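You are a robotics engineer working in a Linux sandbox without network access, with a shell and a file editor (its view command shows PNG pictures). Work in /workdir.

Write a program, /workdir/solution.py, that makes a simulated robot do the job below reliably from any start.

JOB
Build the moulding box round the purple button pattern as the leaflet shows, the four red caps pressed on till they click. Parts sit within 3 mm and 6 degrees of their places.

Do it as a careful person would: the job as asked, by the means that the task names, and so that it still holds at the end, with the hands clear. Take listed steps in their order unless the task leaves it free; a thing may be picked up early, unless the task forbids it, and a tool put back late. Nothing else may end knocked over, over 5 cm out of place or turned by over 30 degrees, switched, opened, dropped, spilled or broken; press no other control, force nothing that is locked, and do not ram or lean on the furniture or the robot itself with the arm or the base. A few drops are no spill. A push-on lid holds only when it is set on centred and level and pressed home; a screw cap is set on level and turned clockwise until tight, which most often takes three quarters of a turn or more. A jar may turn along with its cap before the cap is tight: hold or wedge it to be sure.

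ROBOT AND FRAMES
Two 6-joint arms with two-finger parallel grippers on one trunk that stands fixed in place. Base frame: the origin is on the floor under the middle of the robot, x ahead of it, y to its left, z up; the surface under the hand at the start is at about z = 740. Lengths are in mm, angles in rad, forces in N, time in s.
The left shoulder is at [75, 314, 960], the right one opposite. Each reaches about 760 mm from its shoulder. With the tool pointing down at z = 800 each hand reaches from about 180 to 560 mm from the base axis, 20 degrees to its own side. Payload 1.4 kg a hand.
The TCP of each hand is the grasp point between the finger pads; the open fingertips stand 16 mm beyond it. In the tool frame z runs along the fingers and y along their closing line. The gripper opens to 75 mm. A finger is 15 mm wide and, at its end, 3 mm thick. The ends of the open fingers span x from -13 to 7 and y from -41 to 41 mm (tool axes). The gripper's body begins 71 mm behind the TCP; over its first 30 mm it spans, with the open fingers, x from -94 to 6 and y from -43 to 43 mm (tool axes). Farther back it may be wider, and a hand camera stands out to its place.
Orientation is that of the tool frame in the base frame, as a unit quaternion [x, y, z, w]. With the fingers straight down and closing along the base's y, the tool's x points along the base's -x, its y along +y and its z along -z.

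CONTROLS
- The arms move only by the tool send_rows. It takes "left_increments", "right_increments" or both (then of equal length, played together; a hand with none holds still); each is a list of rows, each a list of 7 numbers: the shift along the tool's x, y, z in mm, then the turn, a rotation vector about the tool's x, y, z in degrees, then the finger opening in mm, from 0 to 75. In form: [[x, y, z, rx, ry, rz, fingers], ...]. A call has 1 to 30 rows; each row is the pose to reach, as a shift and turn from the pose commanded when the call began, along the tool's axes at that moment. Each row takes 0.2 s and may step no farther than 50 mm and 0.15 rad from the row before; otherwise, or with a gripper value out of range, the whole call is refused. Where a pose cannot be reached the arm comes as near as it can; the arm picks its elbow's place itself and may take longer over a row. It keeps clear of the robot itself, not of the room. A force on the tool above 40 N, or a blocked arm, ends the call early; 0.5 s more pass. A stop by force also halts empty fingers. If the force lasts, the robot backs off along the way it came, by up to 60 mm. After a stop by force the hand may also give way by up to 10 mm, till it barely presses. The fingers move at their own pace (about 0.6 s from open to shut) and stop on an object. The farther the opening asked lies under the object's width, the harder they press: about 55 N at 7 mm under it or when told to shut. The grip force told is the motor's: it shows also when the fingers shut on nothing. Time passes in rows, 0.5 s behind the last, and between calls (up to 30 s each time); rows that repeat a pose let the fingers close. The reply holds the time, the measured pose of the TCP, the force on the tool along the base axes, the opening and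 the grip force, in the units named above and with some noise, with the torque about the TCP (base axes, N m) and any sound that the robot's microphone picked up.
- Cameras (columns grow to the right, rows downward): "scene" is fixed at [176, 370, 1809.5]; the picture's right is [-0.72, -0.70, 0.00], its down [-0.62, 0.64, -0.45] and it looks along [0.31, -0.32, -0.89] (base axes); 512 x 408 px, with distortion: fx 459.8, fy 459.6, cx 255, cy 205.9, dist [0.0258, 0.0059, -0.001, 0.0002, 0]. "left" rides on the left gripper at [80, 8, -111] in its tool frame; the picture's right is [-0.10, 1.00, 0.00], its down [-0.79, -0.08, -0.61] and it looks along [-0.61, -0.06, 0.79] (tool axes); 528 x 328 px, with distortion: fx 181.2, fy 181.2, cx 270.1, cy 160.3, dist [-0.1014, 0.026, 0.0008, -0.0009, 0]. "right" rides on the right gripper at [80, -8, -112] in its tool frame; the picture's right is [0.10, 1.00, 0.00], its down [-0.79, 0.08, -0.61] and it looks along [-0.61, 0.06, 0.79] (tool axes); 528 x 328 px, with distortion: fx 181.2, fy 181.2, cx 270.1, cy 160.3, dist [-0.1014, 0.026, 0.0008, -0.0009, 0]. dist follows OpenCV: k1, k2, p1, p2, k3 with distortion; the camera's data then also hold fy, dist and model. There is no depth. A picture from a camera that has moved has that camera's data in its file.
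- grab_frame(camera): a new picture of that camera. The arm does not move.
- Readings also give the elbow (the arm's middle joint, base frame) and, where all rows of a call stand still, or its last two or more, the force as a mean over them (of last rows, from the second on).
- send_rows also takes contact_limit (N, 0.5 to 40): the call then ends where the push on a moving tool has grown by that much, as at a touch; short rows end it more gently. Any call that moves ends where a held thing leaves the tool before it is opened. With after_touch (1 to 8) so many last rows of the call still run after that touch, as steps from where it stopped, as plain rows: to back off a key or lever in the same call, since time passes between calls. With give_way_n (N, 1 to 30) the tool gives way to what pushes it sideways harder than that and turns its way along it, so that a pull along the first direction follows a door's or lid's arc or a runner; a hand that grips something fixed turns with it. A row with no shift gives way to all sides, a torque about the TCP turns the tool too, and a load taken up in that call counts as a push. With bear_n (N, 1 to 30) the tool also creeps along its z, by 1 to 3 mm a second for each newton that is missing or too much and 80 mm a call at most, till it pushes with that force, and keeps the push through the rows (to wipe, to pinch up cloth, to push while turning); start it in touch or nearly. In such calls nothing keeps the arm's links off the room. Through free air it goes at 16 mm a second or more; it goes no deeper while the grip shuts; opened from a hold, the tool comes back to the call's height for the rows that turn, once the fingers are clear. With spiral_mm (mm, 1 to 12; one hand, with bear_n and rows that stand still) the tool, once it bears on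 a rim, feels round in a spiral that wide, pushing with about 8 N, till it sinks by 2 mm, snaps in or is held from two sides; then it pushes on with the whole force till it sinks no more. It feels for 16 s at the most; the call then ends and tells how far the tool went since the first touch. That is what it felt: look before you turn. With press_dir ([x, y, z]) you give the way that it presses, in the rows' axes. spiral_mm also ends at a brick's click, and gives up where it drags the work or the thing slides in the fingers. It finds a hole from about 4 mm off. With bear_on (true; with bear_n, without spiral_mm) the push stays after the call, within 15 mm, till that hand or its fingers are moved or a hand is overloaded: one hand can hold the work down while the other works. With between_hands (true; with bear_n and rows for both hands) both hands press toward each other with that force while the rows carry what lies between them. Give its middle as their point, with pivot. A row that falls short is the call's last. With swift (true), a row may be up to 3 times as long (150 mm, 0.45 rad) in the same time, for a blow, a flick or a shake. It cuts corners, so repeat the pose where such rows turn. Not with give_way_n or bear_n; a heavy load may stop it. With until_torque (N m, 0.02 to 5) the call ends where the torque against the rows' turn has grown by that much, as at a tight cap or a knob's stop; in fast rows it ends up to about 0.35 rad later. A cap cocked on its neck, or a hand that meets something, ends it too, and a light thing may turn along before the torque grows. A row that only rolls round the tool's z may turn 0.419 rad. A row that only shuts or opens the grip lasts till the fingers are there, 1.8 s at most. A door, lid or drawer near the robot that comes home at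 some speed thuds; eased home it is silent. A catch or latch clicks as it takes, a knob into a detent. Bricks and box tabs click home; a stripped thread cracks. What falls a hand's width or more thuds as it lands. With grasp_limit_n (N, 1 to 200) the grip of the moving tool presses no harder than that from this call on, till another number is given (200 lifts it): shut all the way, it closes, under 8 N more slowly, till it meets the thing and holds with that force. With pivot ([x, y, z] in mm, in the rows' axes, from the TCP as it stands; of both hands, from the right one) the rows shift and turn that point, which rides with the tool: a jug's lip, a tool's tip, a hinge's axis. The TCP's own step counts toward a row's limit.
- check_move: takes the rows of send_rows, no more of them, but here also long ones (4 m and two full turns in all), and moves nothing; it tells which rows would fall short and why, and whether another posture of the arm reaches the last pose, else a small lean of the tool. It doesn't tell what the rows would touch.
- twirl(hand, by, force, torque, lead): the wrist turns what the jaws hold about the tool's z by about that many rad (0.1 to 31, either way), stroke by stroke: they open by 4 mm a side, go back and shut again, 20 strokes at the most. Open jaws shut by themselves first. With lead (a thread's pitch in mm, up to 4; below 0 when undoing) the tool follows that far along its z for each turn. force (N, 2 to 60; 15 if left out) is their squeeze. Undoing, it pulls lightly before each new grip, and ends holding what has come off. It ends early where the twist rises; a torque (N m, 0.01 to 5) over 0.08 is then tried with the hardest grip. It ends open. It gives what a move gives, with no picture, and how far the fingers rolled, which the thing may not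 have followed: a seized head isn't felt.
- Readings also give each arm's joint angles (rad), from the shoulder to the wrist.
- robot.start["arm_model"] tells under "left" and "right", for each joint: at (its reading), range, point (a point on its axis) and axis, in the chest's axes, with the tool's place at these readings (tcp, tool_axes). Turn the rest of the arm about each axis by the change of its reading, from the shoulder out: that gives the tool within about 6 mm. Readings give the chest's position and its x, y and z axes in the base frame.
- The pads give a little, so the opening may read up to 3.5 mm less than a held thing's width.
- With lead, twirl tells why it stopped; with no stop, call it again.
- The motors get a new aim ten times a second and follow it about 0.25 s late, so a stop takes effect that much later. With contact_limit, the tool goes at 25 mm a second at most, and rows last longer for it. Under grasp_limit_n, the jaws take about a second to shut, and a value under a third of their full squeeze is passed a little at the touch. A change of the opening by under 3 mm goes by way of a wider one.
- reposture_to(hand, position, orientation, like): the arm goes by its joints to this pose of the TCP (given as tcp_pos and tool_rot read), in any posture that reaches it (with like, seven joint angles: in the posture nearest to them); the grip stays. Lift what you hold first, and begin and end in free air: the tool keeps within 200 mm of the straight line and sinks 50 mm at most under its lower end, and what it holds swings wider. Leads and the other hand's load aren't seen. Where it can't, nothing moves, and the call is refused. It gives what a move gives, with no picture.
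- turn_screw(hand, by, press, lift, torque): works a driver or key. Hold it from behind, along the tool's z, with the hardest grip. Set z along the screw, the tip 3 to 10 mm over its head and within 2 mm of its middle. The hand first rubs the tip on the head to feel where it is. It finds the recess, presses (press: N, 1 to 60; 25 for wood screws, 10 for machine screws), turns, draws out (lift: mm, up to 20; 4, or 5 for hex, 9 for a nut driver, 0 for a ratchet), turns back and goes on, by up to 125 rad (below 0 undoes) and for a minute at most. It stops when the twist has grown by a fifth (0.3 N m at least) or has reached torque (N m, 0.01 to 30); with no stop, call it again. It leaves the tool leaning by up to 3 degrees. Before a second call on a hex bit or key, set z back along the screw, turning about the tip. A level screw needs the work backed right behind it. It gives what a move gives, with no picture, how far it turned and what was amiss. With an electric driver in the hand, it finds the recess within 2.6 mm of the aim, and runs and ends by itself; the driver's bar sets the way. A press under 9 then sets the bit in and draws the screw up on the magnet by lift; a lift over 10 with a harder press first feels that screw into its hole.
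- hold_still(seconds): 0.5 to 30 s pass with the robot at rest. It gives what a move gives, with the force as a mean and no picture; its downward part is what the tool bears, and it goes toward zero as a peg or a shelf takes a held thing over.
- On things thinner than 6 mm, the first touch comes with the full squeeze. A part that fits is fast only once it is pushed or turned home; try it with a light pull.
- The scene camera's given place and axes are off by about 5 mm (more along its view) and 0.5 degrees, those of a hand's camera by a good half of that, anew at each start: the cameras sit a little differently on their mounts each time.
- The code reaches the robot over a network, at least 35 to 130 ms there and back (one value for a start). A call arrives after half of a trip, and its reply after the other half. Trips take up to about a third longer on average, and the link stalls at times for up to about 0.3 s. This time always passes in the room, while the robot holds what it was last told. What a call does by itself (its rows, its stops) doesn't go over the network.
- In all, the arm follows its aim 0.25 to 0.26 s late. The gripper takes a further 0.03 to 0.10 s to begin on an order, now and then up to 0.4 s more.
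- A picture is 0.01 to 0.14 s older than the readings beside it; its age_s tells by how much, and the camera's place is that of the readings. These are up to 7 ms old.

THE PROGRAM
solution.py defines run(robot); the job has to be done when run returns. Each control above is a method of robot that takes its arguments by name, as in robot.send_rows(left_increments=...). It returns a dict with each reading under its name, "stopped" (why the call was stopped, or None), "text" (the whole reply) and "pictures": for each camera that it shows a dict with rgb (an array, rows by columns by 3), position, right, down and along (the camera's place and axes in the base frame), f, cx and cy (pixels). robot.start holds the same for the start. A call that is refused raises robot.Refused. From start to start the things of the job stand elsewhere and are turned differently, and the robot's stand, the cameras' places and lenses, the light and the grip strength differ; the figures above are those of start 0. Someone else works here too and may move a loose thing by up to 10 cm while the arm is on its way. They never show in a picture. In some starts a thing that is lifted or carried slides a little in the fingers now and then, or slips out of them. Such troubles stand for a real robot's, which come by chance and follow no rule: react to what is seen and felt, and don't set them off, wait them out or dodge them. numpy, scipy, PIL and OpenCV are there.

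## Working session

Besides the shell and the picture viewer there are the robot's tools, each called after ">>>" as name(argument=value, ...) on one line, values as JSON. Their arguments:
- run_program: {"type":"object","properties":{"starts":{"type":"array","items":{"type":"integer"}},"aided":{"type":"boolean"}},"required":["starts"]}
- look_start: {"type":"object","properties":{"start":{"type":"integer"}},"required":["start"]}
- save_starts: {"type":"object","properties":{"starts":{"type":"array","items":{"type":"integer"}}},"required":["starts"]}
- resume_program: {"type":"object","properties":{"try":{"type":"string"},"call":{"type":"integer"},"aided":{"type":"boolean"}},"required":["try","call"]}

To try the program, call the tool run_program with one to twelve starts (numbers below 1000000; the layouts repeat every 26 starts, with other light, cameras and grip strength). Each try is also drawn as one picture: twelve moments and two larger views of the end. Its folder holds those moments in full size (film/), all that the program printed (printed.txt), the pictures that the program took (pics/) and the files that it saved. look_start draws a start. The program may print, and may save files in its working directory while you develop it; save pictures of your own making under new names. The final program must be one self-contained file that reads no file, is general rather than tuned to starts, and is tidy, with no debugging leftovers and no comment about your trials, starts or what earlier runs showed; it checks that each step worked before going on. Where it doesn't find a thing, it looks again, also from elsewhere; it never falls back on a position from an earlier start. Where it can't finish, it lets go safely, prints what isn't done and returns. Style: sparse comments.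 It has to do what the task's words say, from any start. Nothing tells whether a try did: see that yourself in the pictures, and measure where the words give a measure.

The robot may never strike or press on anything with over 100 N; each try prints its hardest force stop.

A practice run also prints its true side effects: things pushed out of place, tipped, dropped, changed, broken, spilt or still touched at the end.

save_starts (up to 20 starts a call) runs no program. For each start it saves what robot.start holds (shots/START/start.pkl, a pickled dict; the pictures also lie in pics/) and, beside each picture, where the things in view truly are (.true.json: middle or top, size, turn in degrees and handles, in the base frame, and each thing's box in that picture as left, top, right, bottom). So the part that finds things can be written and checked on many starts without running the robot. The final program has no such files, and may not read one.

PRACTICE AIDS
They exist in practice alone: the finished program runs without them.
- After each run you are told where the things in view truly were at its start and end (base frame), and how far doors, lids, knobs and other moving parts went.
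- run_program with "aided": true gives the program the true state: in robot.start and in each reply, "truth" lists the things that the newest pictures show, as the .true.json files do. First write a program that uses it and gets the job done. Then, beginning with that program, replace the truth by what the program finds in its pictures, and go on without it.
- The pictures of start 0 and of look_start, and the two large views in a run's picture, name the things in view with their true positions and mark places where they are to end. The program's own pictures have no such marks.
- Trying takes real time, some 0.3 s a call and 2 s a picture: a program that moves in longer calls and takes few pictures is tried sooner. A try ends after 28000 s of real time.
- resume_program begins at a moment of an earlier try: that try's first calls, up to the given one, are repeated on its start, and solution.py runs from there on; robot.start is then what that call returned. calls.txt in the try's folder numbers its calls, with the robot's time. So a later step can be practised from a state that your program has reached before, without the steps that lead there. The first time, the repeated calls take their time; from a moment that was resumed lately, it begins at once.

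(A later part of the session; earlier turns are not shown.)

```bash
cd /workdir; cat src/8_plan.py
```

```text
# ---------------------------------------------------------------- planning

BULK = np.array([(0, 0, 0), (-94, 0, -65), (95, 0, -100), (-41, -85, -166), (-41, 85, -166), (-125, 0, -166)], float)
CHEST = (885, 930), (183, 130)  # at two heights, how far ahead of the robot's middle the hand must stay


def rocked(tools, pivots, ways, slants=1.0):
    """Each tool pose raised, turned across and about its closing line and twisted, in each way: ways x poses."""
    closing = tools[..., :3, 1]
    rises, rolls, pitches, twists = (np.reshape(column, (-1,) + (1,) * closing.ndim) for column in np.transpose(ways))
    vectors = np.radians(rolls * slants * unit(np.cross(Z, closing)) + pitches * closing)
    R = Rotation.from_rotvec((twists * Z + 0 * closing).reshape(-1, 3), True) * Rotation.from_rotvec(vectors.reshape(-1, 3))
    R = R.as_matrix().reshape(vectors.shape + (3,))
    motions = np.zeros(vectors.shape[:-1] + (4, 4))
    motions[..., :3, :3], motions[..., 3, 3] = R, 1
    motions[..., :3, 3] = pivots - (R @ pivots[..., None])[..., 0] + rises * Z
    return motions @ tools


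def reach_cost(arm, tools, rise, leniency=0.0, fussy=0.3, slope=0.45):
    """What speaks against these tool poses and those just above them; infinite out of reach."""
    cost = np.full(tools.shape[:-2], np.inf)
    usable = (tools[..., 2, 2] < -0.3) & (np.abs(tools[..., 2, 1]) < slope)
    low = tools[usable]
    high = low.copy()
    high[:, 2, 3] += np.broadcast_to(rise, usable.shape)[usable]
    q = arm.rough_joints(low)
    slack = np.minimum(arm.kin.slack(q), arm.kin.slack(arm.rough_joints(high)) + 0.02) + leniency
    cost[usable] = np.where(slack > 0.08, (np.maximum(0.22 - slack, 0) / 0.07) ** 2, np.inf) + 3 * (1 + low[:, 2, 2])
    cost[usable] += fussy * (np.maximum(1.15 - q[:, 2], 0) / 0.25) ** 2
    bulk = placed(inverse(arm.calibration.stand) @ low, BULK)
    ahead = (bulk[..., 0] - np.interp(bulk[..., 2], *CHEST)).min(1)
    cost[usable] += np.where(ahead > 0, np.maximum(15 - ahead, 0) / 6, np.inf)
    for pose, penalty in arm.barred:
        near = np.linalg.norm(placed(low, BULK) - apply(pose, BULK), axis=-1).max(1) < 45
        cost[usable] += np.where(near, penalty, 0)
    return cost


def tightness(room):
    return np.where(room > 0, 2.5 * np.exp(-np.abs(room) / 1.5), np.inf)


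def room_cost(arm, tools, opening, ground, leniency=0.0):
    hand, needed = hand_points(round(opening))
    rooms = []
    for some in np.array_split(tools, 1 + len(tools) // 100):
        points = placed(some, hand)
        near_robot = (apply(inverse(arm.calibration.stand), points)[..., 0] < 130) & (points[..., 2] < 50)
        rooms.append((np.where(near_robot, -9, ground.clearance(points)) - needed).min(-1))
    return tightness(np.concatenate(rooms) + leniency)


def sight_line(arm):
    return PINCH + (arm.mount[:3, 3] - PINCH) * np.linspace(0.15, 0.75, 12)[:, None]


def sight_cost(arm, tools, ground):
    """What speaks against poses at which something stands between the camera and the fingertips."""
    return 3 * np.clip(1 - ground.clearance(placed(tools, sight_line(arm))).min(-1) / 8, 0, 1.5)


def cheapest(arm, tools, cost, openings, ground, leniency=0.0):
    """Of several tool poses for each grasp (ways x grasps), the best one that has room, and its cost."""
    tools, cost = tools.reshape(-1, len(openings), 4, 4), cost.reshape(-1, len(openings))
    finite = np.isfinite(cost)
    tried = finite & (cost.argsort(0).argsort(0) < 2000 // max(finite.any(0).sum(), 1) + 3)
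    total = np.full(cost.shape, np.inf)
    for opening in np.unique(openings):
        some = tried & (openings == opening)
        total[some] = cost[some] + room_cost(arm, tools[some], opening, ground, leniency)
    total[tried] += sight_cost(arm, tools[tried], ground)
    return tools[total.argmin(0), np.arange(len(openings))], total.min(0)


def takings(arm, part, ground, twists=(0,)):
    """For each grasp, the tool pose that takes the part where it lies, and the cost.

    With a twist the jaws, wide open, stand across the part at that angle and turn it as they shut.
    """
    kind = part.kind
    grasps, widths, costs, slants = kind.grasps
    tools = (part.pose @ kind.spins[:None if kind.round else 1])[:, None] @ grasps
    ways = np.array(list(itertools.product([0], [0] if kind.round else np.linspace(-1, 1, 9), [0], twists)))
    tools = rocked(tools, tools[..., :3, :3] @ PINCH + tools[..., :3, 3], ways, slants[:, None])
    shares, twisted = np.abs(ways.T[[1, 3], :, None, None])
    aslant = (shares * slants) ** 2 * 3 / np.maximum(slants, 8) ** 2 + shares * slants / 8 + twisted / 15
    cost = reach_cost(arm, tools, 25) + aslant + 4 * tools[..., 2, 1] ** 2 + costs
    if any(twists):
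        cost[..., np.abs(grasps[:, 0, 1]) > 0.5] = np.inf
        return cheapest(arm, tools, cost, 0 * widths + 75, Ground([part.body()], ground))
    return cheapest(arm, tools, cost, widths + 7, ground)


def seatings(arm, kind, seat, grasps, widths, ground, leniency=0.0):
    """For each grasp, the tool pose at which the part is let go in its seat, and the cost."""
    ways, costs = kind.lets * [1.0, 1, 1, 0], kind.lets[:, 3, None, None]
    ways[:, 0] += np.abs(kind.points[:, 1]).max() * np.sin(np.radians(np.hypot(ways[:, 1], ways[:, 2])))
    tools = rocked((seat @ kind.spins)[:, None] @ grasps, seat[:3, 3], ways)
    cost = reach_cost(arm, tools, (kind.entry + 5 - kind.lets[:, 0])[:, None, None], leniency / 30, 1.0)
    too_flat = (np.maximum(tools[..., 2, 2] + 0.62, 0) / 0.06) ** 2
    return cheapest(arm, tools, 1.5 * cost + costs + too_flat, widths + 4, ground, leniency)


def set_downs(kind, ground):
    """Poses in which a part can be left to wait, their costs, and for each the poses that it then counts as."""
    spots = np.array(list(itertools.product(range(-170, 101, 15), range(-340, 341, 15), [0])))
    around = np.array([turn(Z, a) @ X * r for a in range(0, 360, 12) for r in np.linspace(0, kind.radius + 12, 9)])
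    near, far = (ground.height.ravel()[ground.cells(spots[:, None] + around * s)] for s in (1, 1 + 45 / kind.radius))
    taken = (np.abs(near) > 0.5).mean(1)
    free, crowding, chosen = taken == taken.min(), (far > 10).mean(1) + 20 * taken, []
    for i in np.argsort(crowding + RNG.random(len(spots)) / 50):
        if free[i] and all(norm(spots[i] - spots[k]) > 55 for k in chosen):
            chosen.append(i)
    flat = Ground([Body(Shape([box((-99, 99), (-99, 99), (TABLE, 0), "board")]))])
    rests = [(np.eye(4), {"pin": 4, "short wall": 6, "notched wall": 6}.get(kind.name, 0))]
    if kind.round:
        lying = angle(settled(kind, frame(R=turn(Y, -90)) @ frame(-kind.middle), flat)[:3, 2], Z)
        tilts = [(-lying, 2)] + [(-14, 1.5), (14, 1.5)] * (kind.name != "pin")
        rests += [(dropped(kind, frame(R=turn(Y, tilt)), flat), cost) for tilt, cost in tilts]
    elif kind.name in RACKS:
        rests += [(dropped(kind, frame(R=turn(X, tilt)) @ frame(-kind.middle), flat), 9) for tilt in (-90, 90)]
    options = []
    for i in chosen[:20]:
        upright = len(options) + np.arange(24)
        for (pose, cost), yaw in itertools.product(rests, range(0, 360, 15)):
            alike = upright if kind.round and pose[2, 2] > 0.9 else np.full(24, len(options))
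            options.append((frame(spots[i], turn(Z, yaw)) @ pose, cost + 6 * crowding[i], alike))
    for (x, half), y, yaw in itertools.product(RAILS, range(-90, 91, 15), (-90, 90)) if kind.name in RACKS else ():
        pose, overlap = frame((x, RACK_Y + y, 0), turn(Z, yaw)), half + kind.points[:, 0].max() - abs(y)
        if overlap > 20 and ground.lift(apply(pose, kind.points * [1.1, 0, 1])) < 0.5:
            options.append((pose, abs(y) / 60, np.full(24, len(options))))
    return tuple(map(np.array, zip(*options)))


def clear_of(kind, pose, points):
    return (kind.shape.clearance(apply(inverse(pose), points), 9) > 7).all()


def meetings(arm):
    """Tool poses, high over the near side of the bench, in which an arm can hold a part out to the other."""
    inward = -1 if arm.side == "left" else 1
    choices = itertools.product((390, 450), range(0, 121, 20), range(15, 61, 15), range(-180, 180, 15))
    return arm.calibration.stand @ np.array([frame((x, 0, 950), tool_down(inward * azimuth, lean, roll))
                                             for x, azimuth, lean, roll in choices])


def hands_apart(tools, openings, other_opening):
    """The room between a hand at the origin and others, while each comes in or draws back along its fingers."""
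    shape = Shape(finger_solids(other_opening) + [PALM] + WRIST.solids)
    rooms = []
    for tool, opening in zip(tools, openings):
        points = apply(tool, hand_points(round(opening))[0][::3])
        rooms.append(shape.clearance(np.vstack([points, points - 30 * tool[:3, 2], points + 30 * Z]), 20).min())
    return np.array(rooms)


class Route:
    """The cheapest way to bring a part to its seat, with set-downs for a new grasp or the other arm if need be.

    With no seat, any set-down that keeps clear of the given points will do. With regrasp, a set-down comes first.
    A wall that has fallen flat can't be stood up by one hand, so it is passed to the other in the air.
    """

    HOP, DEAR = 6.0, 20.0

    def __init__(self, arms, part, ground, seat=None, keep_clear=np.zeros((0, 3)), regrasp=False):
        self.arms, self.part, self.kind, self.ground = arms, part, part.kind, ground
        self.seat, self.keep_clear, self.regrasp = seat, keep_clear, regrasp
        grasps, widths = self.kind.grasps[:2]
        self.direct = np.array([np.inf * widths if seat is None else seatings(arm, self.kind, seat, grasps, widths, ground)[1]
                                for arm in arms])

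    def stops(self):
        """The set-down poses, the cost of going on from each, and the cost of going on with each arm and grasp."""
        kind, (grasps, widths, grip_costs, _) = self.kind, self.kind.grasps
        poses, base, alike = set_downs(kind, self.ground)
        table = np.full((len(self.arms), len(poses), len(grasps)), np.inf, np.float32)
        hands = [hand_points(round(width + 7)) for width in widths]
        for up in np.unique(poses[:, 2].round(3), axis=0):
            floor = tightness(np.array([(points @ (up @ g)[:3] + up @ g[:, 3] - needed).min()
                                        for g, (points, needed) in zip(grasps, hands)]))
            rows, columns = np.flatnonzero((poses[:, 2].round(3) == up).all(1)), np.flatnonzero(np.isfinite(floor))
            for (k, arm), some in itertools.product(enumerate(self.arms), np.array_split(rows, 8)):
                table[k][np.ix_(some, columns)] = reach_cost(arm, poses[some, None] @ grasps[columns], 25) + floor[columns]
        if self.seat is None:
            onward = np.where([clear_of(kind, pose, self.keep_clear) for pose in poses], base, np.inf)
            return poses, onward, (table + onward[:, None]).min(1)
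        via = np.inf
        for _ in range(3):
            onward = (table + (np.minimum(self.direct, via) + grip_costs)[:, None]).min((0, 2))[alike].min(1) + base + self.HOP
            via = (table + onward[:, None]).min(1)
        return poses, onward, via if self.regrasp else np.minimum(self.direct, via)

    def first_grasp(self, ground=None):
        """(cost, arm, tool pose, index of the grasp) with which to begin."""
        fallen = self.kind.name in RACKS and self.part.pose[2, 2] < 0.7
        tools, costs = map(np.array, zip(*[takings(arm, self.part, ground or self.ground) for arm in self.arms]))
        if self.kind.name == "bridge" and (costs + self.direct).min() > 5:
            for k, arm in enumerate(self.arms):
                others, twisted = takings(arm, self.part, ground or self.ground, (-40, -20, 20, 40))
                tools[k][twisted < costs[k]], costs[k] = others[twisted < costs[k]], np.minimum(costs[k], twisted)
        total = costs + self.direct
        if self.regrasp or total.min() > costs.min() + self.HOP + 2:
            total = costs + self.stops[2]
        for k, grasp in np.transpose(np.unravel_index(np.argsort(costs, None)[:6 * fallen], costs.shape)):
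            if costs[k, grasp] + self.DEAR < total.min():
                passed = self.handover(self.arms[k], *(column[grasp] for column in self.kind.grasps[:2]))[0]
                total[k, grasp] = min(total[k, grasp], costs[k, grasp] + passed)
        k, grasp = np.unravel_index(total.argmin(), total.shape)
        return total[k, grasp], self.arms[k], tools[k, grasp], grasp

    def release(self, arm, grasp, width):
        """(cost, tool pose, whether that is the seat) for the part as it is held."""
        best = (np.inf, self.part.pose @ grasp, False)
        if self.seat is not None and not self.regrasp:
            tools, costs = seatings(arm, self.kind, self.seat, grasp[None], np.array([width]), self.ground, 1.0)
            best = (costs[0], tools[0], True) if np.isfinite(costs[0]) else best
        if best[0] > self.HOP + 4:
            poses, onward, _ = self.stops
            spins = heading(grasp[:3, 1]) + np.array([-90, 90]) if self.kind.round else [0]
            tools = np.concatenate([poses @ frame(R=turn(Z, -spin)) @ grasp for spin in spins])
            cost = reach_cost(arm, tools, 25, 0.03) + np.tile(onward, len(spins))
            some = np.argsort(cost)[:300]
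            cost = cost[some] + room_cost(arm, tools[some], width + 7, self.ground, 1.0)
            if cost.min() < best[0] - 2:
                best = (cost.min(), tools[some[cost.argmin()]], False)
        return best

    def handover(self, giver, grasp, width):
        """(cost, the giver's tool pose, index of the other arm's grasp) for passing on the part as it is held."""
        k, (grasps, widths, grip_costs, _) = int(giver is self.arms[0]), self.kind.grasps
        others, onward = inverse(grasp) @ grasps, self.stops[2][k] + 2 * grip_costs
        usable = np.flatnonzero(np.isfinite(onward) & (others[:, 2, 2] < 0.55))
        room = hands_apart(others[usable], widths[usable] + 20, width + 12)
        usable, room = usable[room > 5], room[room > 5]
        tools = meetings(giver)
        cost = reach_cost(giver, tools, 0, slope=1)
        tools, cost = tools[cost < 5], cost[cost < 5]
        if not len(usable) or not len(tools):
            return np.inf, None, None
        takers = tools[:, None] @ others[usable]
        facing = np.sign(apply(self.arms[k].calibration.stand, self.arms[k].kin.base)[1] - tools[0, 1, 3])
        cost = cost[:, None] + reach_cost(self.arms[k], takers, 0, slope=1) + onward[usable] + (20 - room) / 5
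        cost[(takers[..., 1, 2] * facing > -0.15) | (tools[:, None, 1, 2] * facing < 0.15)] = np.inf
        i, j = np.unravel_index(cost.argmin(), cost.shape)
        return cost[i, j] + 2 * self.HOP, tools[i], usable[j]


def next_route(arms, bench, parts, seat):
    """The route to take next: that of a part astray on the base, of one for the seat, or of another that is in its way."""
    for part in bench.standing():
        if part.seat is None and over_base(part.middle):
            route = Route(arms, part, bench.ground(part), seat if part in parts else None, regrasp=True)
            if np.isfinite(route.first_grasp()[0]):
                return route
    options = []
    for part in parts:
        route = Route(arms, part, bench.ground(part), seat)
        options.append((route.first_grasp()[0], len(options), route))
    for _, _, route in options[:] if min(options)[0] > 9 else ():
        part = route.part
        near = [p for p in bench.standing(part) if p.seat is None and norm(p.middle - part.middle) < 130 + p.kind.radius]
        near = sorted(near, key=lambda p: norm(p.middle - part.middle) - p.kind.radius)[:4]
        for group in [*itertools.combinations(near, 1), *itertools.combinations(near[:3], 2)]:
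            if Route.HOP * len(group) + 2 > min(options)[0]:
                break
            cost, arm, tool, grasp = route.first_grasp(bench.ground(part, *group))
            cost += Route.HOP * len(group)
            if cost < min(options)[0]:
                hand = apply(tool, np.vstack([hand_points(round(part.kind.grasps.widths[grasp] + 10))[0], sight_line(arm)]))
                if not any(clear_of(other.kind, other.pose, hand) for other in group):
                    asides = [Route(arms, other, bench.ground(other), None, hand) for other in group]
                    costs = [aside.first_grasp()[0] for aside in asides]
                    options.append((cost + sum(costs) / 2, len(options), asides[np.argmin(costs)]))
    return min(options)[2] if np.isfinite(min(options)[0]) else None
```

```bash
cd /workdir; cat src/3_kit.py
```

```text
# ---------------------------------------------------------------- the kit
# All places are in the base's frame: its middle at board level, x toward the leaflet, y toward the wall racks.

BENCH_LEVEL, TABLE, PLATE, POCKET, POST, STUD, WALL, NOTCH = 748.5, -8.5, 20.0, 15.3, 68.0, 6.8, 47.5, 40.7
POSTS = [(52, 68), (52, -68), (-52, 68), (-52, -68)]
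PEGS = [(0, 54), (0, -54)]
RACKS, RACK_Y, RAIL = {"short wall": (-90, -30), "notched wall": (30, 90)}, 245, 11.8
RAILS = [(-90, 34.8), (-30, 34.8), (30, 49.9), (90, 49.9)]
RELIEF = [[(-29, -11), (-29, 11), (-9, 0)]] + [[(x, -11), (x, 11), (x + 7, 11), (x + 7, -11)] for x in (8, 20)]
PINCH, TIP_CORNERS = np.array([0, 0, 9.0]), np.array([(5.7, 0, 15.3), (-6, 0, 15.3)])
QUARTERS = list(itertools.product((-1, 1), (-1, 1)))


def board_shape():
    solids = [box((-199.6, 329.1), (-369.3, 369.3), (TABLE, 0), "board"),
              box((-230, 700), (-800, 800), (-40, TABLE), "table", marked=False),
              box((27.1, 62.9), (-217.9, -182.1), (0, 25.9), "wood"),
              Solid([(x + d, y, z) for x, z in ((132.2, 6.2), (283.1, 268.4)) for y in (-209.7, 209.7) for d in (0, 2)],
                    "paper")]
    for s, t in QUARTERS:
        solids.append(box((s * 85.9, s * 95.4), (t * 75.8, t * 110.4), (0, 7.85), "wood"))
        solids.append(box((s * 60.8, s * 95.4), (t * 100.8, t * 110.4), (0, 7.85), "wood"))
    for (x, half), s in itertools.product(RAILS, (-1, 1)):
        solids.append(box((x + s * 3.7, x + s * 11.3), (RACK_Y - half, RACK_Y + half), (0, RAIL), "wood"))
    return Shape(solids)


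def base_shape():
    def peg(x, y, z):
        return lathe([(3, z), (3, z + STUD - 1.5), (1.8, z + STUD)], "steel", (x, y, 0), 8, marked=False)

    long, wide, half, slot = 99.87, 84.85, 11.87, 3.5
    solids = [box((-wide, wide), (-long, long), (0, POCKET), "plate")] + [peg(x, y, PLATE) for x, y in PEGS]
    for s in (-1, 1):
        solids.append(box((s * 27.8, s * wide), (-long, long), (0, PLATE), "plate"))
        solids.append(box((-wide, wide), (s * 40.8, s * long), (0, PLATE), "plate"))
    for x, y in POSTS:
        solids.append(peg(x, y, POST))
        for along_x, along_y in (((-4.9, half),) * 2, ((slot, half), (-half, half)), ((-half, half), (slot, half)),
                                 ((-half, -slot),) * 2):
            solids.append(box(x + np.sign(x) * np.array(along_x), y + np.sign(y) * np.array(along_y),
                              (PLATE, POST), "post"))
    return Shape(solids)


def finger_solids(width):
    slices = [(15.3, 3.0, -6, -0.2), (-8.8, 7.0, -28.3, 0.7), (-50, 24, -60, 2.2), (-62, 27, -94, 2.2)]
    return [Solid([(x, s * (width / 2 + y), z) for z, outer, back, inner in slices[i:i + 2]
                   for x in (5.7, back) for y in (inner, outer)], "finger", marked=i < 2)
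            for i in range(3) for s in (-1, 1)]


PALM = box((-94, 8), (-50, 50), (-170, -62), "finger", marked=False)
HAND_CAMERA = [box((66, 102), (-24, 24), (-134, -96), "finger", 8, False),
               box((8, 80), (-12, 12), (-165, -112), "finger", 4, False)]


@functools.lru_cache(None)
def hand_shape(half_millimetres):
    return Shape(finger_solids(half_millimetres / 2) + [PALM])


@functools.lru_cache(None)
def hand_points(width):
    """Points on the hand, with the room that each should keep."""
    spacings = [4, 4, 9, 9, 18, 18, 25, 12, 20]
    points = np.vstack([s.skin(d) for s, d in zip(finger_solids(width) + [PALM] + HAND_CAMERA, spacings)])
    return points, np.interp(-points[:, 2], [0, 60], [1.0, 5.0])


Grasps = collections.namedtuple("Grasps", "poses widths costs slants")


class Kind:
    """A sort of part. Its frame stands in the middle of its foot, with x along its length.

    grips: (centre, closing axis, width, degrees that the jaws may be aslant, cost). A centre off the middle plane is
    for a wall that lies on that face, and tells where the fingertips' lowest corner goes.
    entry: the height from which it is let into its seat. lets: (height, roll, pitch, cost) at which it may be let go.
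    """

    def __init__(self, name, solids, middle, spins, rests, grips, entry, lets):
        self.name, self.shape, self.middle = name, Shape(solids), np.array([0, 0, middle])
        self.grips, self.entry = grips, entry
        self.colour = STUFF[solids[0].stuff]
        self.radius = np.linalg.norm(self.shape.corners - self.middle, axis=1).max()
        self.round = spins > 2
        self.points = np.vstack([s.skin(min(6, self.radius / 4)) for s in solids if s.marked]
                                + [self.shape.corners] * (name in RACKS))
        self.spins = np.array([frame(R=turn(Z, a)) for a in np.arange(spins) * 360 / spins])
        self.rests = [np.eye(3)] + [turn(axis, degrees) for axis, degrees in rests]
        self.lets = np.unique(np.vstack([np.array([(0, 0, 0, 0)] + lets) * [1, s, s, 1] for s in (-1, 1)]), axis=0)

    def grasps(self):
        """The tool poses, in the part's frame, that the grips allow."""
        rows = []
        for (centre, axis, width, slant, cost), lean, sign in itertools.product(self.grips, range(-180, 180, 6), (1, -1)):
            y, z, face = sign * axis, Y if axis[2] else -Z, np.sign(centre[1]) * Y
            R = turn(y, lean) @ np.array([np.cross(y, z), y, z]).T
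            if face.any() and face @ R[:, 2] < 0.55:
                continue
            pose = frame(centre, R) @ frame(-TIP_CORNERS[np.argmax(TIP_CORNERS @ (face @ R))] if face.any() else -PINCH)
            points, room = hand_points(round(width + 6))
            if (self.shape.clearance(apply(pose, points), 8) > room).all():
                rows.append((pose, width, cost, slant))
        return Grasps(*map(np.array, zip(*rows)))


def kit():
    over, sides = (X, 180), [(X, 90), (X, -90)]
    relief = [Solid([(x, y, z) for x, y in ring for z in (16, 18)], "purple", False) for ring in RELIEF]
    thick, faces, ears = (-2.87, 2.87), (-1.3, 1.3), (-39.25, 39.25)
    wall_lets, pitches = [(8, 0, 0, 0.6), (16, 0, 0, 1), (16, 2, 0, 1.6), (24, 2, 0, 3)], [(0, 0, 5, 1), (0, 0, 10, 3)]
    kinds = [
        Kind("pattern", [box((-39.95, 39.95), (-26.95, 26.95), (0, 16), "purple", 0.7)] + relief, 8, 1, [over] + sides,
             [((x, 0, z), Y, 54, 10, abs(x) / 30 + (z > 14) * 0.3) for x in (-24, -12, 0, 12, 24) for z in (14, 16)],
             PLATE - POCKET, [(0, 4, 0, 0.7), (0, 8, 0, 2), (0, 12, 0, 4)]),
        Kind("cone", [lathe([(7.87, 0), (7.87, 12.6), (5.25, 19.25), (4.4, 19.9)], "green")], 10, 36, [sides[0], over],
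             [((x, 0, z), Y, 16, 12, cost)
              for x, z, cost in ((0, 8, 0.5), (0, 11, 0), (0, 13, 0.3), (0, 15, 1), (0, 17, 2), (3.5, 9, 2))],
             STUD, pitches + [(2.5, 0, 0, 1), (2.5, 0, 5, 2)]),
        Kind("notched wall", [box((-62.5, 62.5), thick, (0, NOTCH), "blue", 0.6)]
             + [box((s * 15.9, s * 62.5), thick, (0, WALL), "blue", 0.6) for s in (-1, 1)], 23, 2, sides + [over],
             [((x, 0, z), Y, 6, 18, abs(x) / 40 + (z > 30) * 0.2) for x in (-24, -12, 0, 12, 24) for z in (29, 36)]
             + [((x, 0, z), X, 46.5, 3, 1.2 + (z - 50) / 2) for x in ears for z in (48.7, 50, 50.7)]
             + [((x, y, z), X, 46.5, 2, z - 40) for x in ears for y in faces for z in (45, 46.7, 48.3)]
             + [((x, y, WALL / 2), Z, WALL, 2, 2) for x in (-30, 30) for y in faces],
             POST - PLATE, wall_lets),
        Kind("short wall", [box((-46.4, 46.4), thick, (0, WALL), "blue", 0.7)], 23.7, 2, [sides[0], (Y, 90)],
             [((x, 0, z), Y, 6, 18, abs(x) / 40 + (z - 36) / 20) for x in range(-30, 31, 10) for z in (36, 43)]
             + [((x, y, WALL / 2), Z, WALL, 2, 2) for x in (-30, -10, 10, 30) for y in faces],
             POST - PLATE, wall_lets),
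        Kind("cap", [lathe([(13.8, 0), (13.8, 12.9), (12.8, 13.9)], "red")], 7, 36, [over, sides[0]],
             [((0, 0, z), Y, 28, 12, cost) for z, cost in ((3, 1), (7, 0.6), (11, 0), (12.5, 0.4))], STUD, pitches),
        Kind("bridge", [box((-66.2, 66.2), (-15, 15), (4, 20.4), "grey")]
             + [box((s * 57.1, s * 66.2), (-15, 15), (0, 20.4), "grey") for s in (-1, 1)]
             + [lathe([(6.8, 3.9), (6.8, 20.5)], "hole", facets=16)], 12, 2, sides + [over],
             [((x, 0, z), Y, 30, 24, abs(x) / 30 + (z - 14) / 10) for x in (-30, -15, 0, 15, 30) for z in (14, 18)],
             WALL - NOTCH, [(0, 5, 0, 1), (0, 10, 0, 3)]),
        Kind("pin", [lathe([(3.95, 0), (5.75, 3), (5.75, 51)], "yellow", facets=16),
                     lathe([(5.75, 50.5), (12.7, 58.2), (12.7, 70.8), (12, 71.5)], "yellow")], 52, 36, [sides[0], over],
             [((0, 0, z), Y, 26, 12, cost) for z, cost in ((66, 0), (68, 0.3))], 45, [(10, 0, 0, 0.5), (20, 0, 0, 1)]),
    ]
    return {kind.name: kind for kind in kinds}


BOARD, BASE, KINDS = board_shape(), base_shape(), kit()
```

```bash
cd /workdir; cat src/9_job.py
```

```text
# ---------------------------------------------------------------- the job

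STEPS = ([("pattern", frame((0, 0, POCKET), turn(Z, -90)))]
         + [("cone", frame((x, y, PLATE))) for x, y in PEGS]
         + [("notched wall", frame((x, 0, PLATE), turn(Z, 90))) for x in (52, -52)]
         + [("short wall", frame((0, y, PLATE))) for y in (-68, 68)]
         + [("cap", frame((x, y, POST))) for x, y in POSTS]
         + [("bridge", frame((0, 0, PLATE + NOTCH - 4.6))), ("pin", frame((0, 0, POCKET + 16)))])
# Where to feel for a seat: mm along and across the camera's line of sight, and degrees about the vertical.
PECKS = {True: [(0, 0, 0), (0, 0, 0), (1.5, 0, 0), (-1.5, 0, 0), (0, 1.2, 0), (0, -1.2, 0)],
         False: [(0, 0, 0), (0, 0.8, 0), (0, -0.8, 0), (0, 0, 0.9), (0, 0, -0.9), (1.7, 0, 0), (-1.7, 0, 0)]}


def tolerances(shift, degrees):
    return np.r_[np.ones(3) * shift, np.ones(3) * np.radians(degrees)]


def squeezed(kind, in_hand, grasp):
    """The part's pose in the tool's frame once the jaws have centred and aligned it."""
    axis = unit(in_hand[1, :3] * [1, 1, 0]) if kind.round else grasp[:3, 1]
    centre = apply(in_hand @ grasp, PINCH)
    return pivoted(centre, np.r_[0, -centre[1], 0, rotvec(swing(in_hand[:3, :3] @ axis, Y))]) @ in_hand


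def gripped(kind, in_hand, width):
    """Whether jaws so wide can hold the part in this pose: they reach it, and the hand isn't in it."""
    pads = np.array([(x, s * (width / 2 - 1), z) for s in (-1, 1) for z in range(-21, 16, 3) for x in range(-15, 6, 2)
                     if x > 0.93 * z - 20.5])
    reached = kind.shape.clearance(apply(inverse(in_hand), pads), 9).reshape(2, -1).min(1)
    return reached.max() < 1 and kind.shape.clearance(apply(inverse(in_hand), hand_points(round(width + 6))[0]), 9).min() > -1


def misfit(kind, pose, seat):
    """How far a part is from its seat: sideways and upward in mm, and in degrees."""
    offset = apply(pose, kind.middle) - apply(seat, kind.middle)
    turned = min(norm(gap(pose, seat @ spin)[3:]) for spin in kind.spins)
    return np.array([norm(offset[:2]), offset[2], angle(pose[:3, 2], Z) if kind.round else math.degrees(turned)])


def apart(a, b, points):
    """How far the points lie from each other at most under two poses."""
    return np.linalg.norm(apply(a, points) - apply(b, points), axis=1).max()


class Job(Cell):
    def roomy(self, arm, tool, width, ground, extras):
        """The widest of these openings at which the fingers have room."""
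        openings = [min(width + extra, 75) for extra in extras]
        return next((w for w in openings if room_cost(arm, tool[None], w, ground)[0] < 1), openings[-1])

    def gauge(self, arm, picture):
        """Measure how the held part sits between the jaws, and whether it has slid in them."""
        kind, tool, R = arm.held.kind, picture.tool, twice(picture.tool[:3, :3])
        body, firm = Body(kind.shape, tool @ arm.anchor, True), 0.4 if kind.round else 0.8
        view = (picture, [body], self.bench.bodies() + picture.robot[:1])

        def fit(shift, degrees, slide=0 * Z, *searches):
            slide = np.r_[slide @ tool[:3, :3] * [1, 0, 1], 0, 0, 0]
            spread = spread_of((shift, 0.25, shift), (firm, degrees, firm)) + np.outer(slide, slide)
            return Fit([view], apply(tool, PINCH), R @ spread @ R.T, (3, 2, 2), searches)

        best = fit(0.7, 0.6)
        note('gauge', best.quality, best.support, best.count, deg(best.nudge))  #dbg
        if best.support < 0.85:
            options = [fit(1.5, 5, 4 * Z, NARROW), fit(5, 14, 8 * Z, WIDE, NARROW)]
            if best.support < 0.6 and not kind.round:
                options.append(fit(1.5, 3, 12 * body.pose[:3, 0], WIDE, NARROW))
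            slid = max(options, key=lambda option: option.support)
            note('  wide', slid.quality, slid.support, slid.count, deg(slid.nudge))  #dbg
            in_hand = inverse(tool) @ slid.motion @ body.pose
            clear = slid.support > max(best.support + 0.1, 0.65) and slid.quality > 0.55
            if clear and gripped(kind, in_hand, arm.held_width) and slid.refutes(best):
                note('SLID', deg(slid.nudge))  #dbg
                best, arm.anchor = slid, in_hand
        if best.quality > 0.55:
            arm.in_hand = inverse(tool) @ best.motion @ body.pose
        keep(picture, arm, self.bench)  #dbg

    def fetch(self, route):
        """Take the route's part. The arm that holds it, or None if things have turned out to lie otherwise."""
        part, kind, bench = route.part, route.kind, self.bench
        cost, arm, planned, index = route.first_grasp()
        (grasp, width, _, slant), expected = (column[index] for column in kind.grasps), part.pose
        twisted = not kind.round and abs(planned[:3, 1] @ np.cross((expected @ grasp)[:3, 1], Z)) > 0.25
        opening = 75 if twisted else self.roomy(arm, planned, width, route.ground, (18, 14, 10, 7))
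        tips = apply(planned, hand_points(round(opening))[0])[:, 2].min()
        rise = max(apply(expected, kind.points)[:, 2].max() - tips + 14, 20)
        note('FETCH', kind.name, arm.side, cost, part.middle, 'lean', angle(planned[:3, 2], -Z), 'opening', opening, 'rise', rise)  #dbg
        if not self.move(arm, shifted(planned, rise * Z), opening):
            arm.barred.append((planned, 30))
            return None
        picture = self.look(arm)
        if picture.fitted:
            bench.review(picture)
        if not part.sure or not bench.locate(part, picture):
            arm.barred.append((planned, 2))
            part.sure = False
            return None

        def aim():
            return part.pose @ inverse(expected) @ planned if apart(part.pose, expected, kind.points) < 6 else None

        tool, tolerance, off = aim(), tolerances(1.5, 2.5) if slant > 5 else tolerances(1.1, 1.5), np.inf
        if tool is None:
            return None
        arm.settle(shifted(tool, rise * Z), PINCH, tolerances((2.5, 2.5, 6), 4), tries=2)
        for _ in range(3 * arm.lower(tool, -2.5, pace=6)):
            arm.settle(tool, PINCH, tolerance, tries=6)
            tool = aim() if bench.locate(part, self.look(arm), 1.5) else None
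            off = np.inf if tool is None else np.abs(arm.errors(tool, PINCH, tolerance)[0]).max()
            if off < 1.3 or tool is None:
                break
        if off < 2.5:
            arm.rest(0)
            arm.send([arm.command])
        note('shut', off, arm.opening, width)  #dbg
        if not arm.grips(width):
            arm.barred.append((planned, 4))
            part.sure = False
            arm.rest(opening)
            arm.follow(arm.column(arm.tool(), rise))
            return None
        arm.held, arm.held_width = part, width
        arm.in_hand = squeezed(kind, inverse(arm.tool()) @ part.pose, grasp)
        bench.parts.remove(part)
        picture = self.look(arm, touching=True)
        arm.in_hand = arm.anchor = squeezed(kind, inverse(picture.tool) @ part.pose, grasp)
        self.gauge(arm, picture)
        arm.follow(arm.column(arm.tool(), 30))
        self.gauge(arm, self.look(arm))
        return arm

    def hand_over(self, giver, tool, index):
        """Hold the part out for the other arm to take with one of its grasps. The arm that then holds it."""
        taker, part, kind = self.other(giver), giver.held, giver.held.kind
        grasp, width = kind.grasps.poses[index], kind.grasps.widths[index]
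        note('HANDOVER', giver.side, width)  #dbg
        self.move(giver, tool)
        giver.rest()
        picture = self.look(giver)
        self.gauge(giver, picture)
        offered, off = Part(kind, picture.tool @ giver.in_hand), np.inf
        if taker.travel(offered.pose @ grasp @ frame(-60 * Z), self.bench.ground(), width + 20):
            for back, searches in ((25, (NARROW,)), (0, ()), (0, ())):
                picture = self.look(taker)
                others = self.bench.bodies() + picture.robot + giver.bodies()[:1]
                fit = self.bench.measure(offered, [(picture, others)], spread_of(2, 1), searches)
                goal = offered.pose @ grasp @ frame(-back * Z)
                note('  offered', fit.quality, fit.count, deg(fit.nudge))  #dbg
                if norm(gap(goal, taker.tool())[:3]) > 8 and not taker.slide(goal):
                    break
                off = taker.settle(goal, PINCH, tolerances(1.2, 2), tries=5) + back
        if off < 3:
            taker.rest(0)
            taker.send([taker.command])
        note('shut', off, taker.opening, width)  #dbg
        holder, other = (taker, giver) if taker.grips(width) else (giver, taker)
        if holder is taker:
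            taker.in_hand = taker.anchor = squeezed(kind, inverse(taker.tool()) @ offered.pose, grasp)
            taker.held, taker.held_width, giver.held = part, width, None
        else:
            giver.barred.append((tool, 6))
        other.rest(other.opening + 12 if holder is taker else width + 20)
        other.slide(other.tool() @ frame(-50 * Z))
        self.park(other)
        holder.synced = False
        self.gauge(holder, self.look(holder))
        return holder

    def align(self, arm, goal, above, tolerance):
        """Hover with the held part where the shoulder will bring it to a pose. False if it can't get near."""
        for _ in range(4):
            self.gauge(arm, self.look(arm))
            tool, foot = goal @ inverse(arm.in_hand), arm.in_hand[:3, 3]
            error = arm.errors(tool, foot, tolerance, above)[0]
            note('ALIGN', deg(error * tolerance))  #dbg
            if np.abs(error).max() < 1.3:
                break
            if arm.settle(tool, foot, tolerance, above) > 8:
                return False
        return True

    def feel(self, arm, mouth):
        """How far the held part is off a pose, sideways and below it, while it may be touching."""
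        arm.rest()
        picture = self.look(arm, touching=True)
        self.gauge(arm, picture)
        off = gap(picture.tool @ arm.in_hand, mouth)
        note('FEEL', deg(off), 'read', gap(arm.tool() @ arm.in_hand, mouth)[:3])  #dbg
        return norm(off[:2]), -off[2]

    def press_on(self, arm, mouth):
        """Press a cap till it clicks. Without a click, a light pull tells whether it is fast."""
        for force in range(8, 25, 4):
            if not arm.snapped:
                arm.press(arm.in_hand[:3, 3], [force - 3, force])
        arm.rest()
        if not arm.snapped:
            arm.follow(arm.column(arm.tool(), 9), gently=True)
        return arm.snapped or self.feel(arm, mouth)[1] > 4

    def sink(self, arm, goal):
        """Let a part that has entered its seat down as far as the goal."""
        arm.lower(goal @ inverse(arm.in_hand), 3)
        for _ in range(3):
            if self.feel(arm, goal)[1] > -2:
                break
            arm.wiggle(arm.in_hand[:3, 3], 8)

    def insert(self, arm, goal, depth):
        """Let the held part into an opening that begins so far above the goal. False if it didn't go in."""
        kind, mouth, planned = arm.held.kind, shifted(goal, depth * Z), arm.in_hand
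        tolerance = tolerances((0.35, 0.35, 4.5), (2.5, 2.5, 20) if kind.round else (1.5, 1.5, 0.3))
        along = unit((goal @ inverse(planned) @ arm.mount - goal)[:3, 3] * [1, 1, 0])
        arm.snapped = False
        for a, b, twist in PECKS[kind.round]:
            if apart(inverse(arm.in_hand), inverse(planned), BULK) > 14:
                return False
            aim = nudged(mouth, np.r_[a * along + b * np.cross(Z, along), math.radians(twist) * Z])
            arm.lower(shifted(aim, 7 * Z) @ inverse(arm.in_hand))
            if not self.align(arm, aim, 7, tolerance):
                break
            foot = arm.in_hand[:3, 3]
            arm.plunge(foot, apply(arm.tool(), foot)[2] - mouth[2, 3] + min(depth, 7) + 1)
            note('PECK', a, b, twist, 'read', gap(arm.tool() @ arm.in_hand, mouth)[:3])  #dbg
            if mouth[2, 3] - apply(arm.tool(), foot)[2] < min(depth - 0.5, 5.5):
                arm.wiggle(foot, 6)
            aside, sunk = self.feel(arm, mouth)
            if arm.snapped or aside < 3.5 and sunk > min(depth - 1.8, 3.8):
                if depth > 8:
                    self.sink(arm, goal)
                if kind.name != "cap" or self.press_on(arm, mouth):
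                    return True
            arm.follow(arm.column(arm.tool(), 15 + max(sunk, 0)), gently=True)
        arm.barred.append((goal @ inverse(planned), 5))
        return False

    def set_down(self, arm, goal):
        self.align(arm, shifted(goal, 10 * Z), 4, tolerances((1, 1, 4), (1.5, 1.5, 5)))
        arm.lower(goal @ inverse(arm.in_hand), 2)

    def let_go(self, arm):
        part, tool = arm.held, arm.tool()
        opening = self.roomy(arm, tool, arm.held_width, self.bench.ground(), (14, 10, 7, 5))
        part.put(tool @ arm.in_hand)
        arm.held = None
        self.bench.parts.append(part)
        arm.rest(opening)
        arm.follow(arm.column(arm.tool(), 40), gently=True)

    def deliver(self, arm, route):
        """Bring the held part to its seat, or to where it is to wait."""
        part, kind = route.part, route.kind
        for attempt in itertools.count():
            cost, tool, final = route.release(arm, inverse(arm.in_hand), arm.held_width)
            if cost > Route.DEAR and kind.name in RACKS and attempt < 4:
                passed, *meeting = route.handover(arm, inverse(arm.in_hand), arm.held_width)
                if passed < cost:
                    arm = self.hand_over(arm, *meeting)
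                    continue
            goal = tool @ arm.in_hand
            rim = route.seat[2, 3] + kind.entry if final else -np.inf if racked(kind, goal) is None else RAIL
            depth = max(rim - apply(goal, kind.points)[:, 2].min(), 0)
            note('DELIVER', final, goal[:3, 3], 'tilt', angle(goal[:3, 2], Z), 'lean', angle(tool[:3, 2], -Z), 'depth', depth)  #dbg
            planned = arm.in_hand
            arrived = self.move(arm, shifted(tool, (depth + 18) * Z))
            self.gauge(arm, self.look(arm))
            if not arrived:
                arm.barred.append((tool, 30))
            if attempt < 6 and (not arrived or apart(inverse(arm.in_hand), inverse(planned), BULK) > 14):
                continue
            if depth == 0 or attempt > 6:
                self.set_down(arm, goal)
                break
            if self.insert(arm, goal, depth):
                break
            if final and apart(inverse(arm.in_hand), inverse(planned), BULK) < 14:
                route = Route(self.arms, part, route.ground, route.seat, regrasp=True)
        self.let_go(arm)
        if final:
            self.check(arm, part, route.seat)
        else:
            part.pose = settled(kind, part.pose, self.bench.ground(part))
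            part.sure = self.bench.locate(part, self.look(arm))

    def check(self, arm, part, seat):
        """Count the part as seated if the hand's camera shows it so."""
        kind, bench, released = part.kind, self.bench, part.pose
        nominal = min((seat @ spin for spin in kind.spins), key=lambda T: norm(gap(T, released)[3:]))
        pictures = [self.look(arm)]
        for second in (False, True):
            sightings, options = [bench.sighting(part, picture) for picture in pictures], []
            for start, searches in ((nominal, ()), (nominal, (NARROW,)), (released, (NARROW,))):
                part.pose = start
                fit = bench.measure(part, sightings, spread_of((1, 1, 3), 3), searches)
                options.append((fit.quality + fit.support + 0.12 * (not searches), len(options), part.pose, fit))
            part.pose, fit = max(options)[2:]
            bench.read_relief(part, pictures[-1])
            off = misfit(kind, part.pose, seat)
            note('CHECK', kind.name, fit.quality, fit.support, fit.count, off, deg(fit.nudge), np.array([o[0] for o in options]))  #dbg
            good = (np.abs(off) < (2.3, 2.0, 5 if kind.round else 3.5)).all()
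            if good and fit.quality > 0.55 and fit.support > 0.5 or arm.snapped and kind.name == "cap":
                part.seat, part.pose = seat, part.pose if good else nominal
                return
            if not second:
                pictures += filter(None, [self.view(arm, apply(seat, kind.middle), 200, part, unlike=pictures)])
        note('UNSEATED')  #dbg
        if fit.quality > 0.6:
            part.sightings, part.sure = sightings, True

    def loose(self, name):
        """The loose parts of a kind, looked for afresh if none is known."""
        parts = [part for part in self.bench.parts if part.kind.name == name and part.seat is None]
        if any(part.pose is None for part in self.bench.parts):
            self.bench.discover([self.overview()])
        if all(part.pose is None for part in parts):
            self.search(parts[0])
        if all(part.pose is None for part in parts):
            raise Trouble(f"no loose {name} was found")
        return [part for part in parts if part.pose is not None]

    def recover(self):
        """Find the part that has slipped out of the fingers."""
        for arm in self.arms:
            if arm.held:
                part, place, arm.held = Part(arm.held.kind), apply(arm.tool(), PINCH), None
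                note('DROPPED', part.kind.name, place)  #dbg
                self.bench.parts.append(part)
                arm.follow(arm.column(arm.tool(), 40))
                self.search(part, place)

    def filled(self, seat):
        return any(part.seat is seat for part in self.bench.parts)

    def fill(self, name, seat):
        for arm in self.arms:
            arm.barred.clear()
        for _ in range(18):
            parts = self.loose(name)
            route = next_route(self.arms, self.bench, parts, seat)
            try:
                if route is None:
                    note('NO ROUTE', parts[0].middle)  #dbg
                    for part in parts:
                        self.study(part)
                elif not route.part.sure:
                    self.study(route.part)
                elif arm := self.fetch(route):
                    self.deliver(arm, route)
            except Dropped:
                self.recover()
            if self.filled(seat):
                return
        raise Trouble(f"the {name} would not go into its place")

    def inspect(self):
        """Look at the finished box from both sides; what shows out of its place no longer counts as seated."""
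        pictures = list(filter(None, [self.view(arm, (0, 0, 45), 230, width=75) for arm in self.arms]))
        for part in self.bench.standing() if pictures else ():
            fit = self.bench.measure(part, [self.bench.sighting(part, p) for p in pictures], spread_of((1, 1, 1.5), 2))
            off = misfit(part.kind, part.pose, part.seat)
            pro, con = sum(self.bench.shows(picture, part) for picture in pictures)
            note('INSPECT', part.kind.name, fit.quality, fit.count, off, pro, con)  #dbg
            shifted_since = fit.quality > 0.6 and fit.count > 30 and (np.abs(off) > (4.5, 3.5, 12)).any()
            if shifted_since or con > 0.6 and con > 3 * pro:
                part.seat = None

    def build(self):
        self.orient()
        self.survey()
        for name, seat in STEPS:
            note('=====', name); checkpoint(self)  #dbg
            self.fill(name, seat)
        self.inspect()

    def leave(self):
        """Put down what is still held, and take both hands out of the way."""
        for arm in self.arms:
            if arm.held:
                try:
                    self.deliver(arm, Route(self.arms, arm.held, self.bench.ground()))
                except Dropped:
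                    arm.held = None
        for arm in self.arms if self.scene_pose is not None else ():
            self.park(arm)


@logged  #dbg
def run(robot):
    job = Job(robot)
    for stage in (job.build, job.leave):
        try:
            stage()
        except Exception as error:
            note(traceback.format_exc())  #dbg
            print("Stopped:", error)
    missing = [name for name, seat in STEPS if not job.filled(seat)]
    print("Not done: " + ", ".join(missing) if missing else "The moulding box is built.")
```

```bash
cd /workdir; cat w/final.sh w/build.sh w/p5.py w/d5.py; ls w/cases; cat src/x_log.py
```

```text
cat src/[1-9]_*.py | grep -v '#dbg$' > solution.py; python3 -m py_compile solution.py && wc -l solution.py
cat src/[1-8]_*.py src/x_log.py src/9_job.py $1 > solution.py; python3 -m py_compile solution.py && wc -l solution.py
exec(open('/workdir/w/dev.py').read())
for f in sorted(glob.glob('/workdir/w/cases/*%s*.pkl'%(sys.argv[1] if len(sys.argv)>1 else ''))):
    job=restore(f); name=job.case; b=job.bench
    for a in job.arms: a.barred=[]
    k=sum(p.seat is not None for p in b.parts); seat=STEPS[k][1]
    for p in b.parts:
        if p.kind.name==name and p.seat is None:
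            t=time.time(); r=Route(job.arms,p,b.ground(p),seat,regrasp=over_base(p.middle))
            tk=np.array([takings(a,p,r.ground)[1] for a in job.arms]); c,arm,tool,g=r.first_grasp()
            print(os.path.basename(f)[:-6],name,'grasps',tk.shape[1],'takings',np.isfinite(tk).sum(),round(tk.min(),1),'onward',np.isfinite(r.stops[2]).sum(),'total',round(c,1),arm.side,'w',p.kind.grasps.widths[g],apply(p.kind.grasps.poses[g],PINCH),'lean',round(angle(tool[:3,2],-Z)),round(time.time()-t,1),'s')


_follow, _fill, TOSS = Arm.follow, Job.fill, {}
def _fill2(self, name, seat):
    if 'rng' not in TOSS:
        TOSS['rng'] = np.random.default_rng(int(self.robot.start['pictures']['left']['rgb'].sum()) + SALT)
        TOSS['late'] = TOSS['rng'].random() < 0.5
    late = name in ('cap', 'bridge', 'pin')
    TOSS['on'] = TOSS['rng'].random() < ({'cap': 0.3}.get(name, 0.9) if late else 0 if TOSS['late'] else 0.45)
    _fill(self, name, seat)
def _follow2(self, path, width=None, gently=False, rest=False):
    if self.held and TOSS.get('on') and len(path) > 10 and not gently:
        TOSS['on'] = False
        k = int(len(path) * TOSS['rng'].uniform(0.3, 1.0))
        note('TOSS', self.held.kind.name, k, len(path))
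        _follow(self, path[:k])
        self.send([self.command], self.held_width + 18)
        _follow(self, self.column(self.tool(), 15))
        raise Dropped
    return _follow(self, path, width, gently, rest)
Arm.follow, Job.fill = _follow2, _fill2
BUDGET, SALT = 1100, 0
030_start0_0.pkl
030_start11_0.pkl
030_start12_0.pkl
030_start20_0.pkl
030_start3_0.pkl
030_start4_0.pkl
030_start8_0.pkl


import pickle, time, traceback
np.set_printoptions(precision=2, suppress=True, linewidth=220)
class Tap:
    """Development only: records every call."""
    def __init__(self, robot):
        self.inner, self.start, self.Refused, self.log, self.calls = robot, robot.start, robot.Refused, [('start', {}, robot.start)], 0
        self.file = open('trace.txt', 'w'); self.t = 0; self.truth = robot.start.get('truth'); self.kept = {}
    def __getattr__(self, name):
        if name.startswith('__'): raise AttributeError(name)
        def call(**kw):
            if self.calls > BUDGET: raise KeyboardInterrupt('budget')
            r = getattr(self.inner, name)(**kw); self.log.append((name, kw, r)); self.calls += 1
            self.t = r.get('time_s', self.t)
            if name == 'grab_frame': self.truth = r.get('truth')
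            extra = [l for l in r['text'].split('\n') if not l.startswith(('left_', 'right_', 'left joints', 'right joints', 'time_s', 'chest', 'truth', 'stops so far')) and name != 'grab_frame']
            if extra: note('TEXT', ' | '.join(extra)[:400])
            return r
        return call
    def __reduce__(self): return (str, ('tap',))
TAP = None; BUDGET = 1300
def note(*a):
    if TAP: print(f'[{TAP.calls} {TAP.t:.0f}s]', *[f'{x:.2f}' if isinstance(x, float) else x for x in a], file=TAP.file, flush=True)
def keep(picture, arm, bench):
    if TAP: TAP.kept[TAP.calls] = dict(pose=picture.pose, side=arm and arm.side, tool=arm and picture.pose @ inverse(arm.mount), opening=arm and arm.opening, q=arm and arm.q, balance=arm and arm.balance,
        held=arm and arm.held and (arm.held.kind.name, arm.in_hand), parts=[(p.kind.name, p.pose, p.seat is not None) for p in bench.parts])
def logged(f):
    def run(robot):
        global TAP
        TAP = Tap(robot)
        try: f(TAP)
        except BaseException:
            note(traceback.format_exc()); print(traceback.format_exc()[-600:])
        finally:
            pickle.dump((TAP.log, TAP.kept), open('log.pkl', 'wb')); print('cpu', round(time.process_time()), 'calls', TAP.calls)
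    return run
def deg(v): return np.asarray(v) * [1, 1, 1, 57.3, 57.3, 57.3]
def _picture(data, balance, state):
    p = Picture.__new__(Picture); p.raw = np.float32(data); p.rebalance(balance); vars(p).update(state); return p
Picture.__reduce__ = lambda p: (_picture, (np.uint8(p.raw), p.rgb.sum((0, 1)) / p.raw.sum((0, 1)), {k: v for k, v in vars(p).items() if k not in ('raw', 'rgb', 'features', 'warm', 'tint')}))
def _kind(name): return KINDS[name]
class _P(pickle.Pickler):
    def persistent_id(self, o): return 'robot' if isinstance(o, Tap) else ('kind', o.name) if isinstance(o, Kind) else ('cls', o.__name__) if (isinstance(o, type) or o is _picture) and globals().get(o.__name__) is o else ('cls', 'BOARD') if o is BOARD else ('cls', 'BASE') if o is BASE else ('shape', [k.name for k in KINDS.values() if k.shape is o][0]) if isinstance(o, Shape) and any(k.shape is o for k in KINDS.values()) else None
class _U(pickle.Unpickler):
    def persistent_load(self, i): return TAP if i == 'robot' else KINDS[i[1]] if i[0] == 'kind' else KINDS[i[1]].shape if i[0] == 'shape' else globals()[i[1]]
def checkpoint(job):
    fixture, job.bench.fixture = job.bench.fixture, None; k = sum(p.seat is not None for p in job.bench.parts)
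    with open(f'state_{k}_{TAP.calls}.pkl', 'wb') as f: _P(f).dump(job)
    job.bench.fixture = fixture
def restore(path):
    job = _U(open(path, 'rb')).load(); job.bench.fixture = Ground([Body(BOARD), Body(BASE)])
    if TAP: TAP.calls = int(path.split('_')[-1][:-4]); open(f'first_{TAP.calls}', 'w')
    return job
```

```bash
cd /workdir; sh w/final.sh; grep -n "note(\|keep(\|checkpoint\|traceback\|pickle\|TAP" solution.py; python3 - <<'E'
import ast,sys
src=open('solution.py').read(); t=ast.parse(src)
# unused locals
for f in ast.walk(t):
    if isinstance(f,(ast.FunctionDef,)):
        st={n.id for n in ast.walk(f) if isinstance(n,ast.Name) and isinstance(n.ctx,ast.Store)}|{a.arg for a in f.args.args}
        ld={n.id for n in ast.walk(f) if isinstance(n,ast.Name) and isinstance(n.ctx,ast.Load)}
        u=st-ld-{'_','self'}
        if u: print(f.name,f.lineno,u)
names=[n.id for n in ast.walk(t) if isinstance(n,ast.Name) and isinstance(n.ctx,ast.Load)]+[n.attr for n in ast.walk(t) if isinstance(n,ast.Attribute) and isinstance(n.ctx,ast.Load)]
for f in ast.walk(t):
    if isinstance(f,(ast.FunctionDef,ast.ClassDef)) and f.name not in names and not f.name.startswith('__'): print('unused def',f.name)
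for n in t.body:
    if isinstance(n,ast.Assign):
        for x in ast.walk(n):
            if isinstance(x,ast.Name) and isinstance(x.ctx,ast.Store) and x.id not in names: print('unused global',x.id)
at={n.attr for n in ast.walk(t) if isinstance(n,ast.Attribute) and isinstance(n.ctx,ast.Store)}
print('attrs',at-set(names))
print(max(len(l) for l in src.split('\n')))
E
```

```text
2350 solution.py
fetch 2048 {'cost'}
hand_over 2100 {'fit'}
unused def wrap
unused def run
attrs set()
128
```

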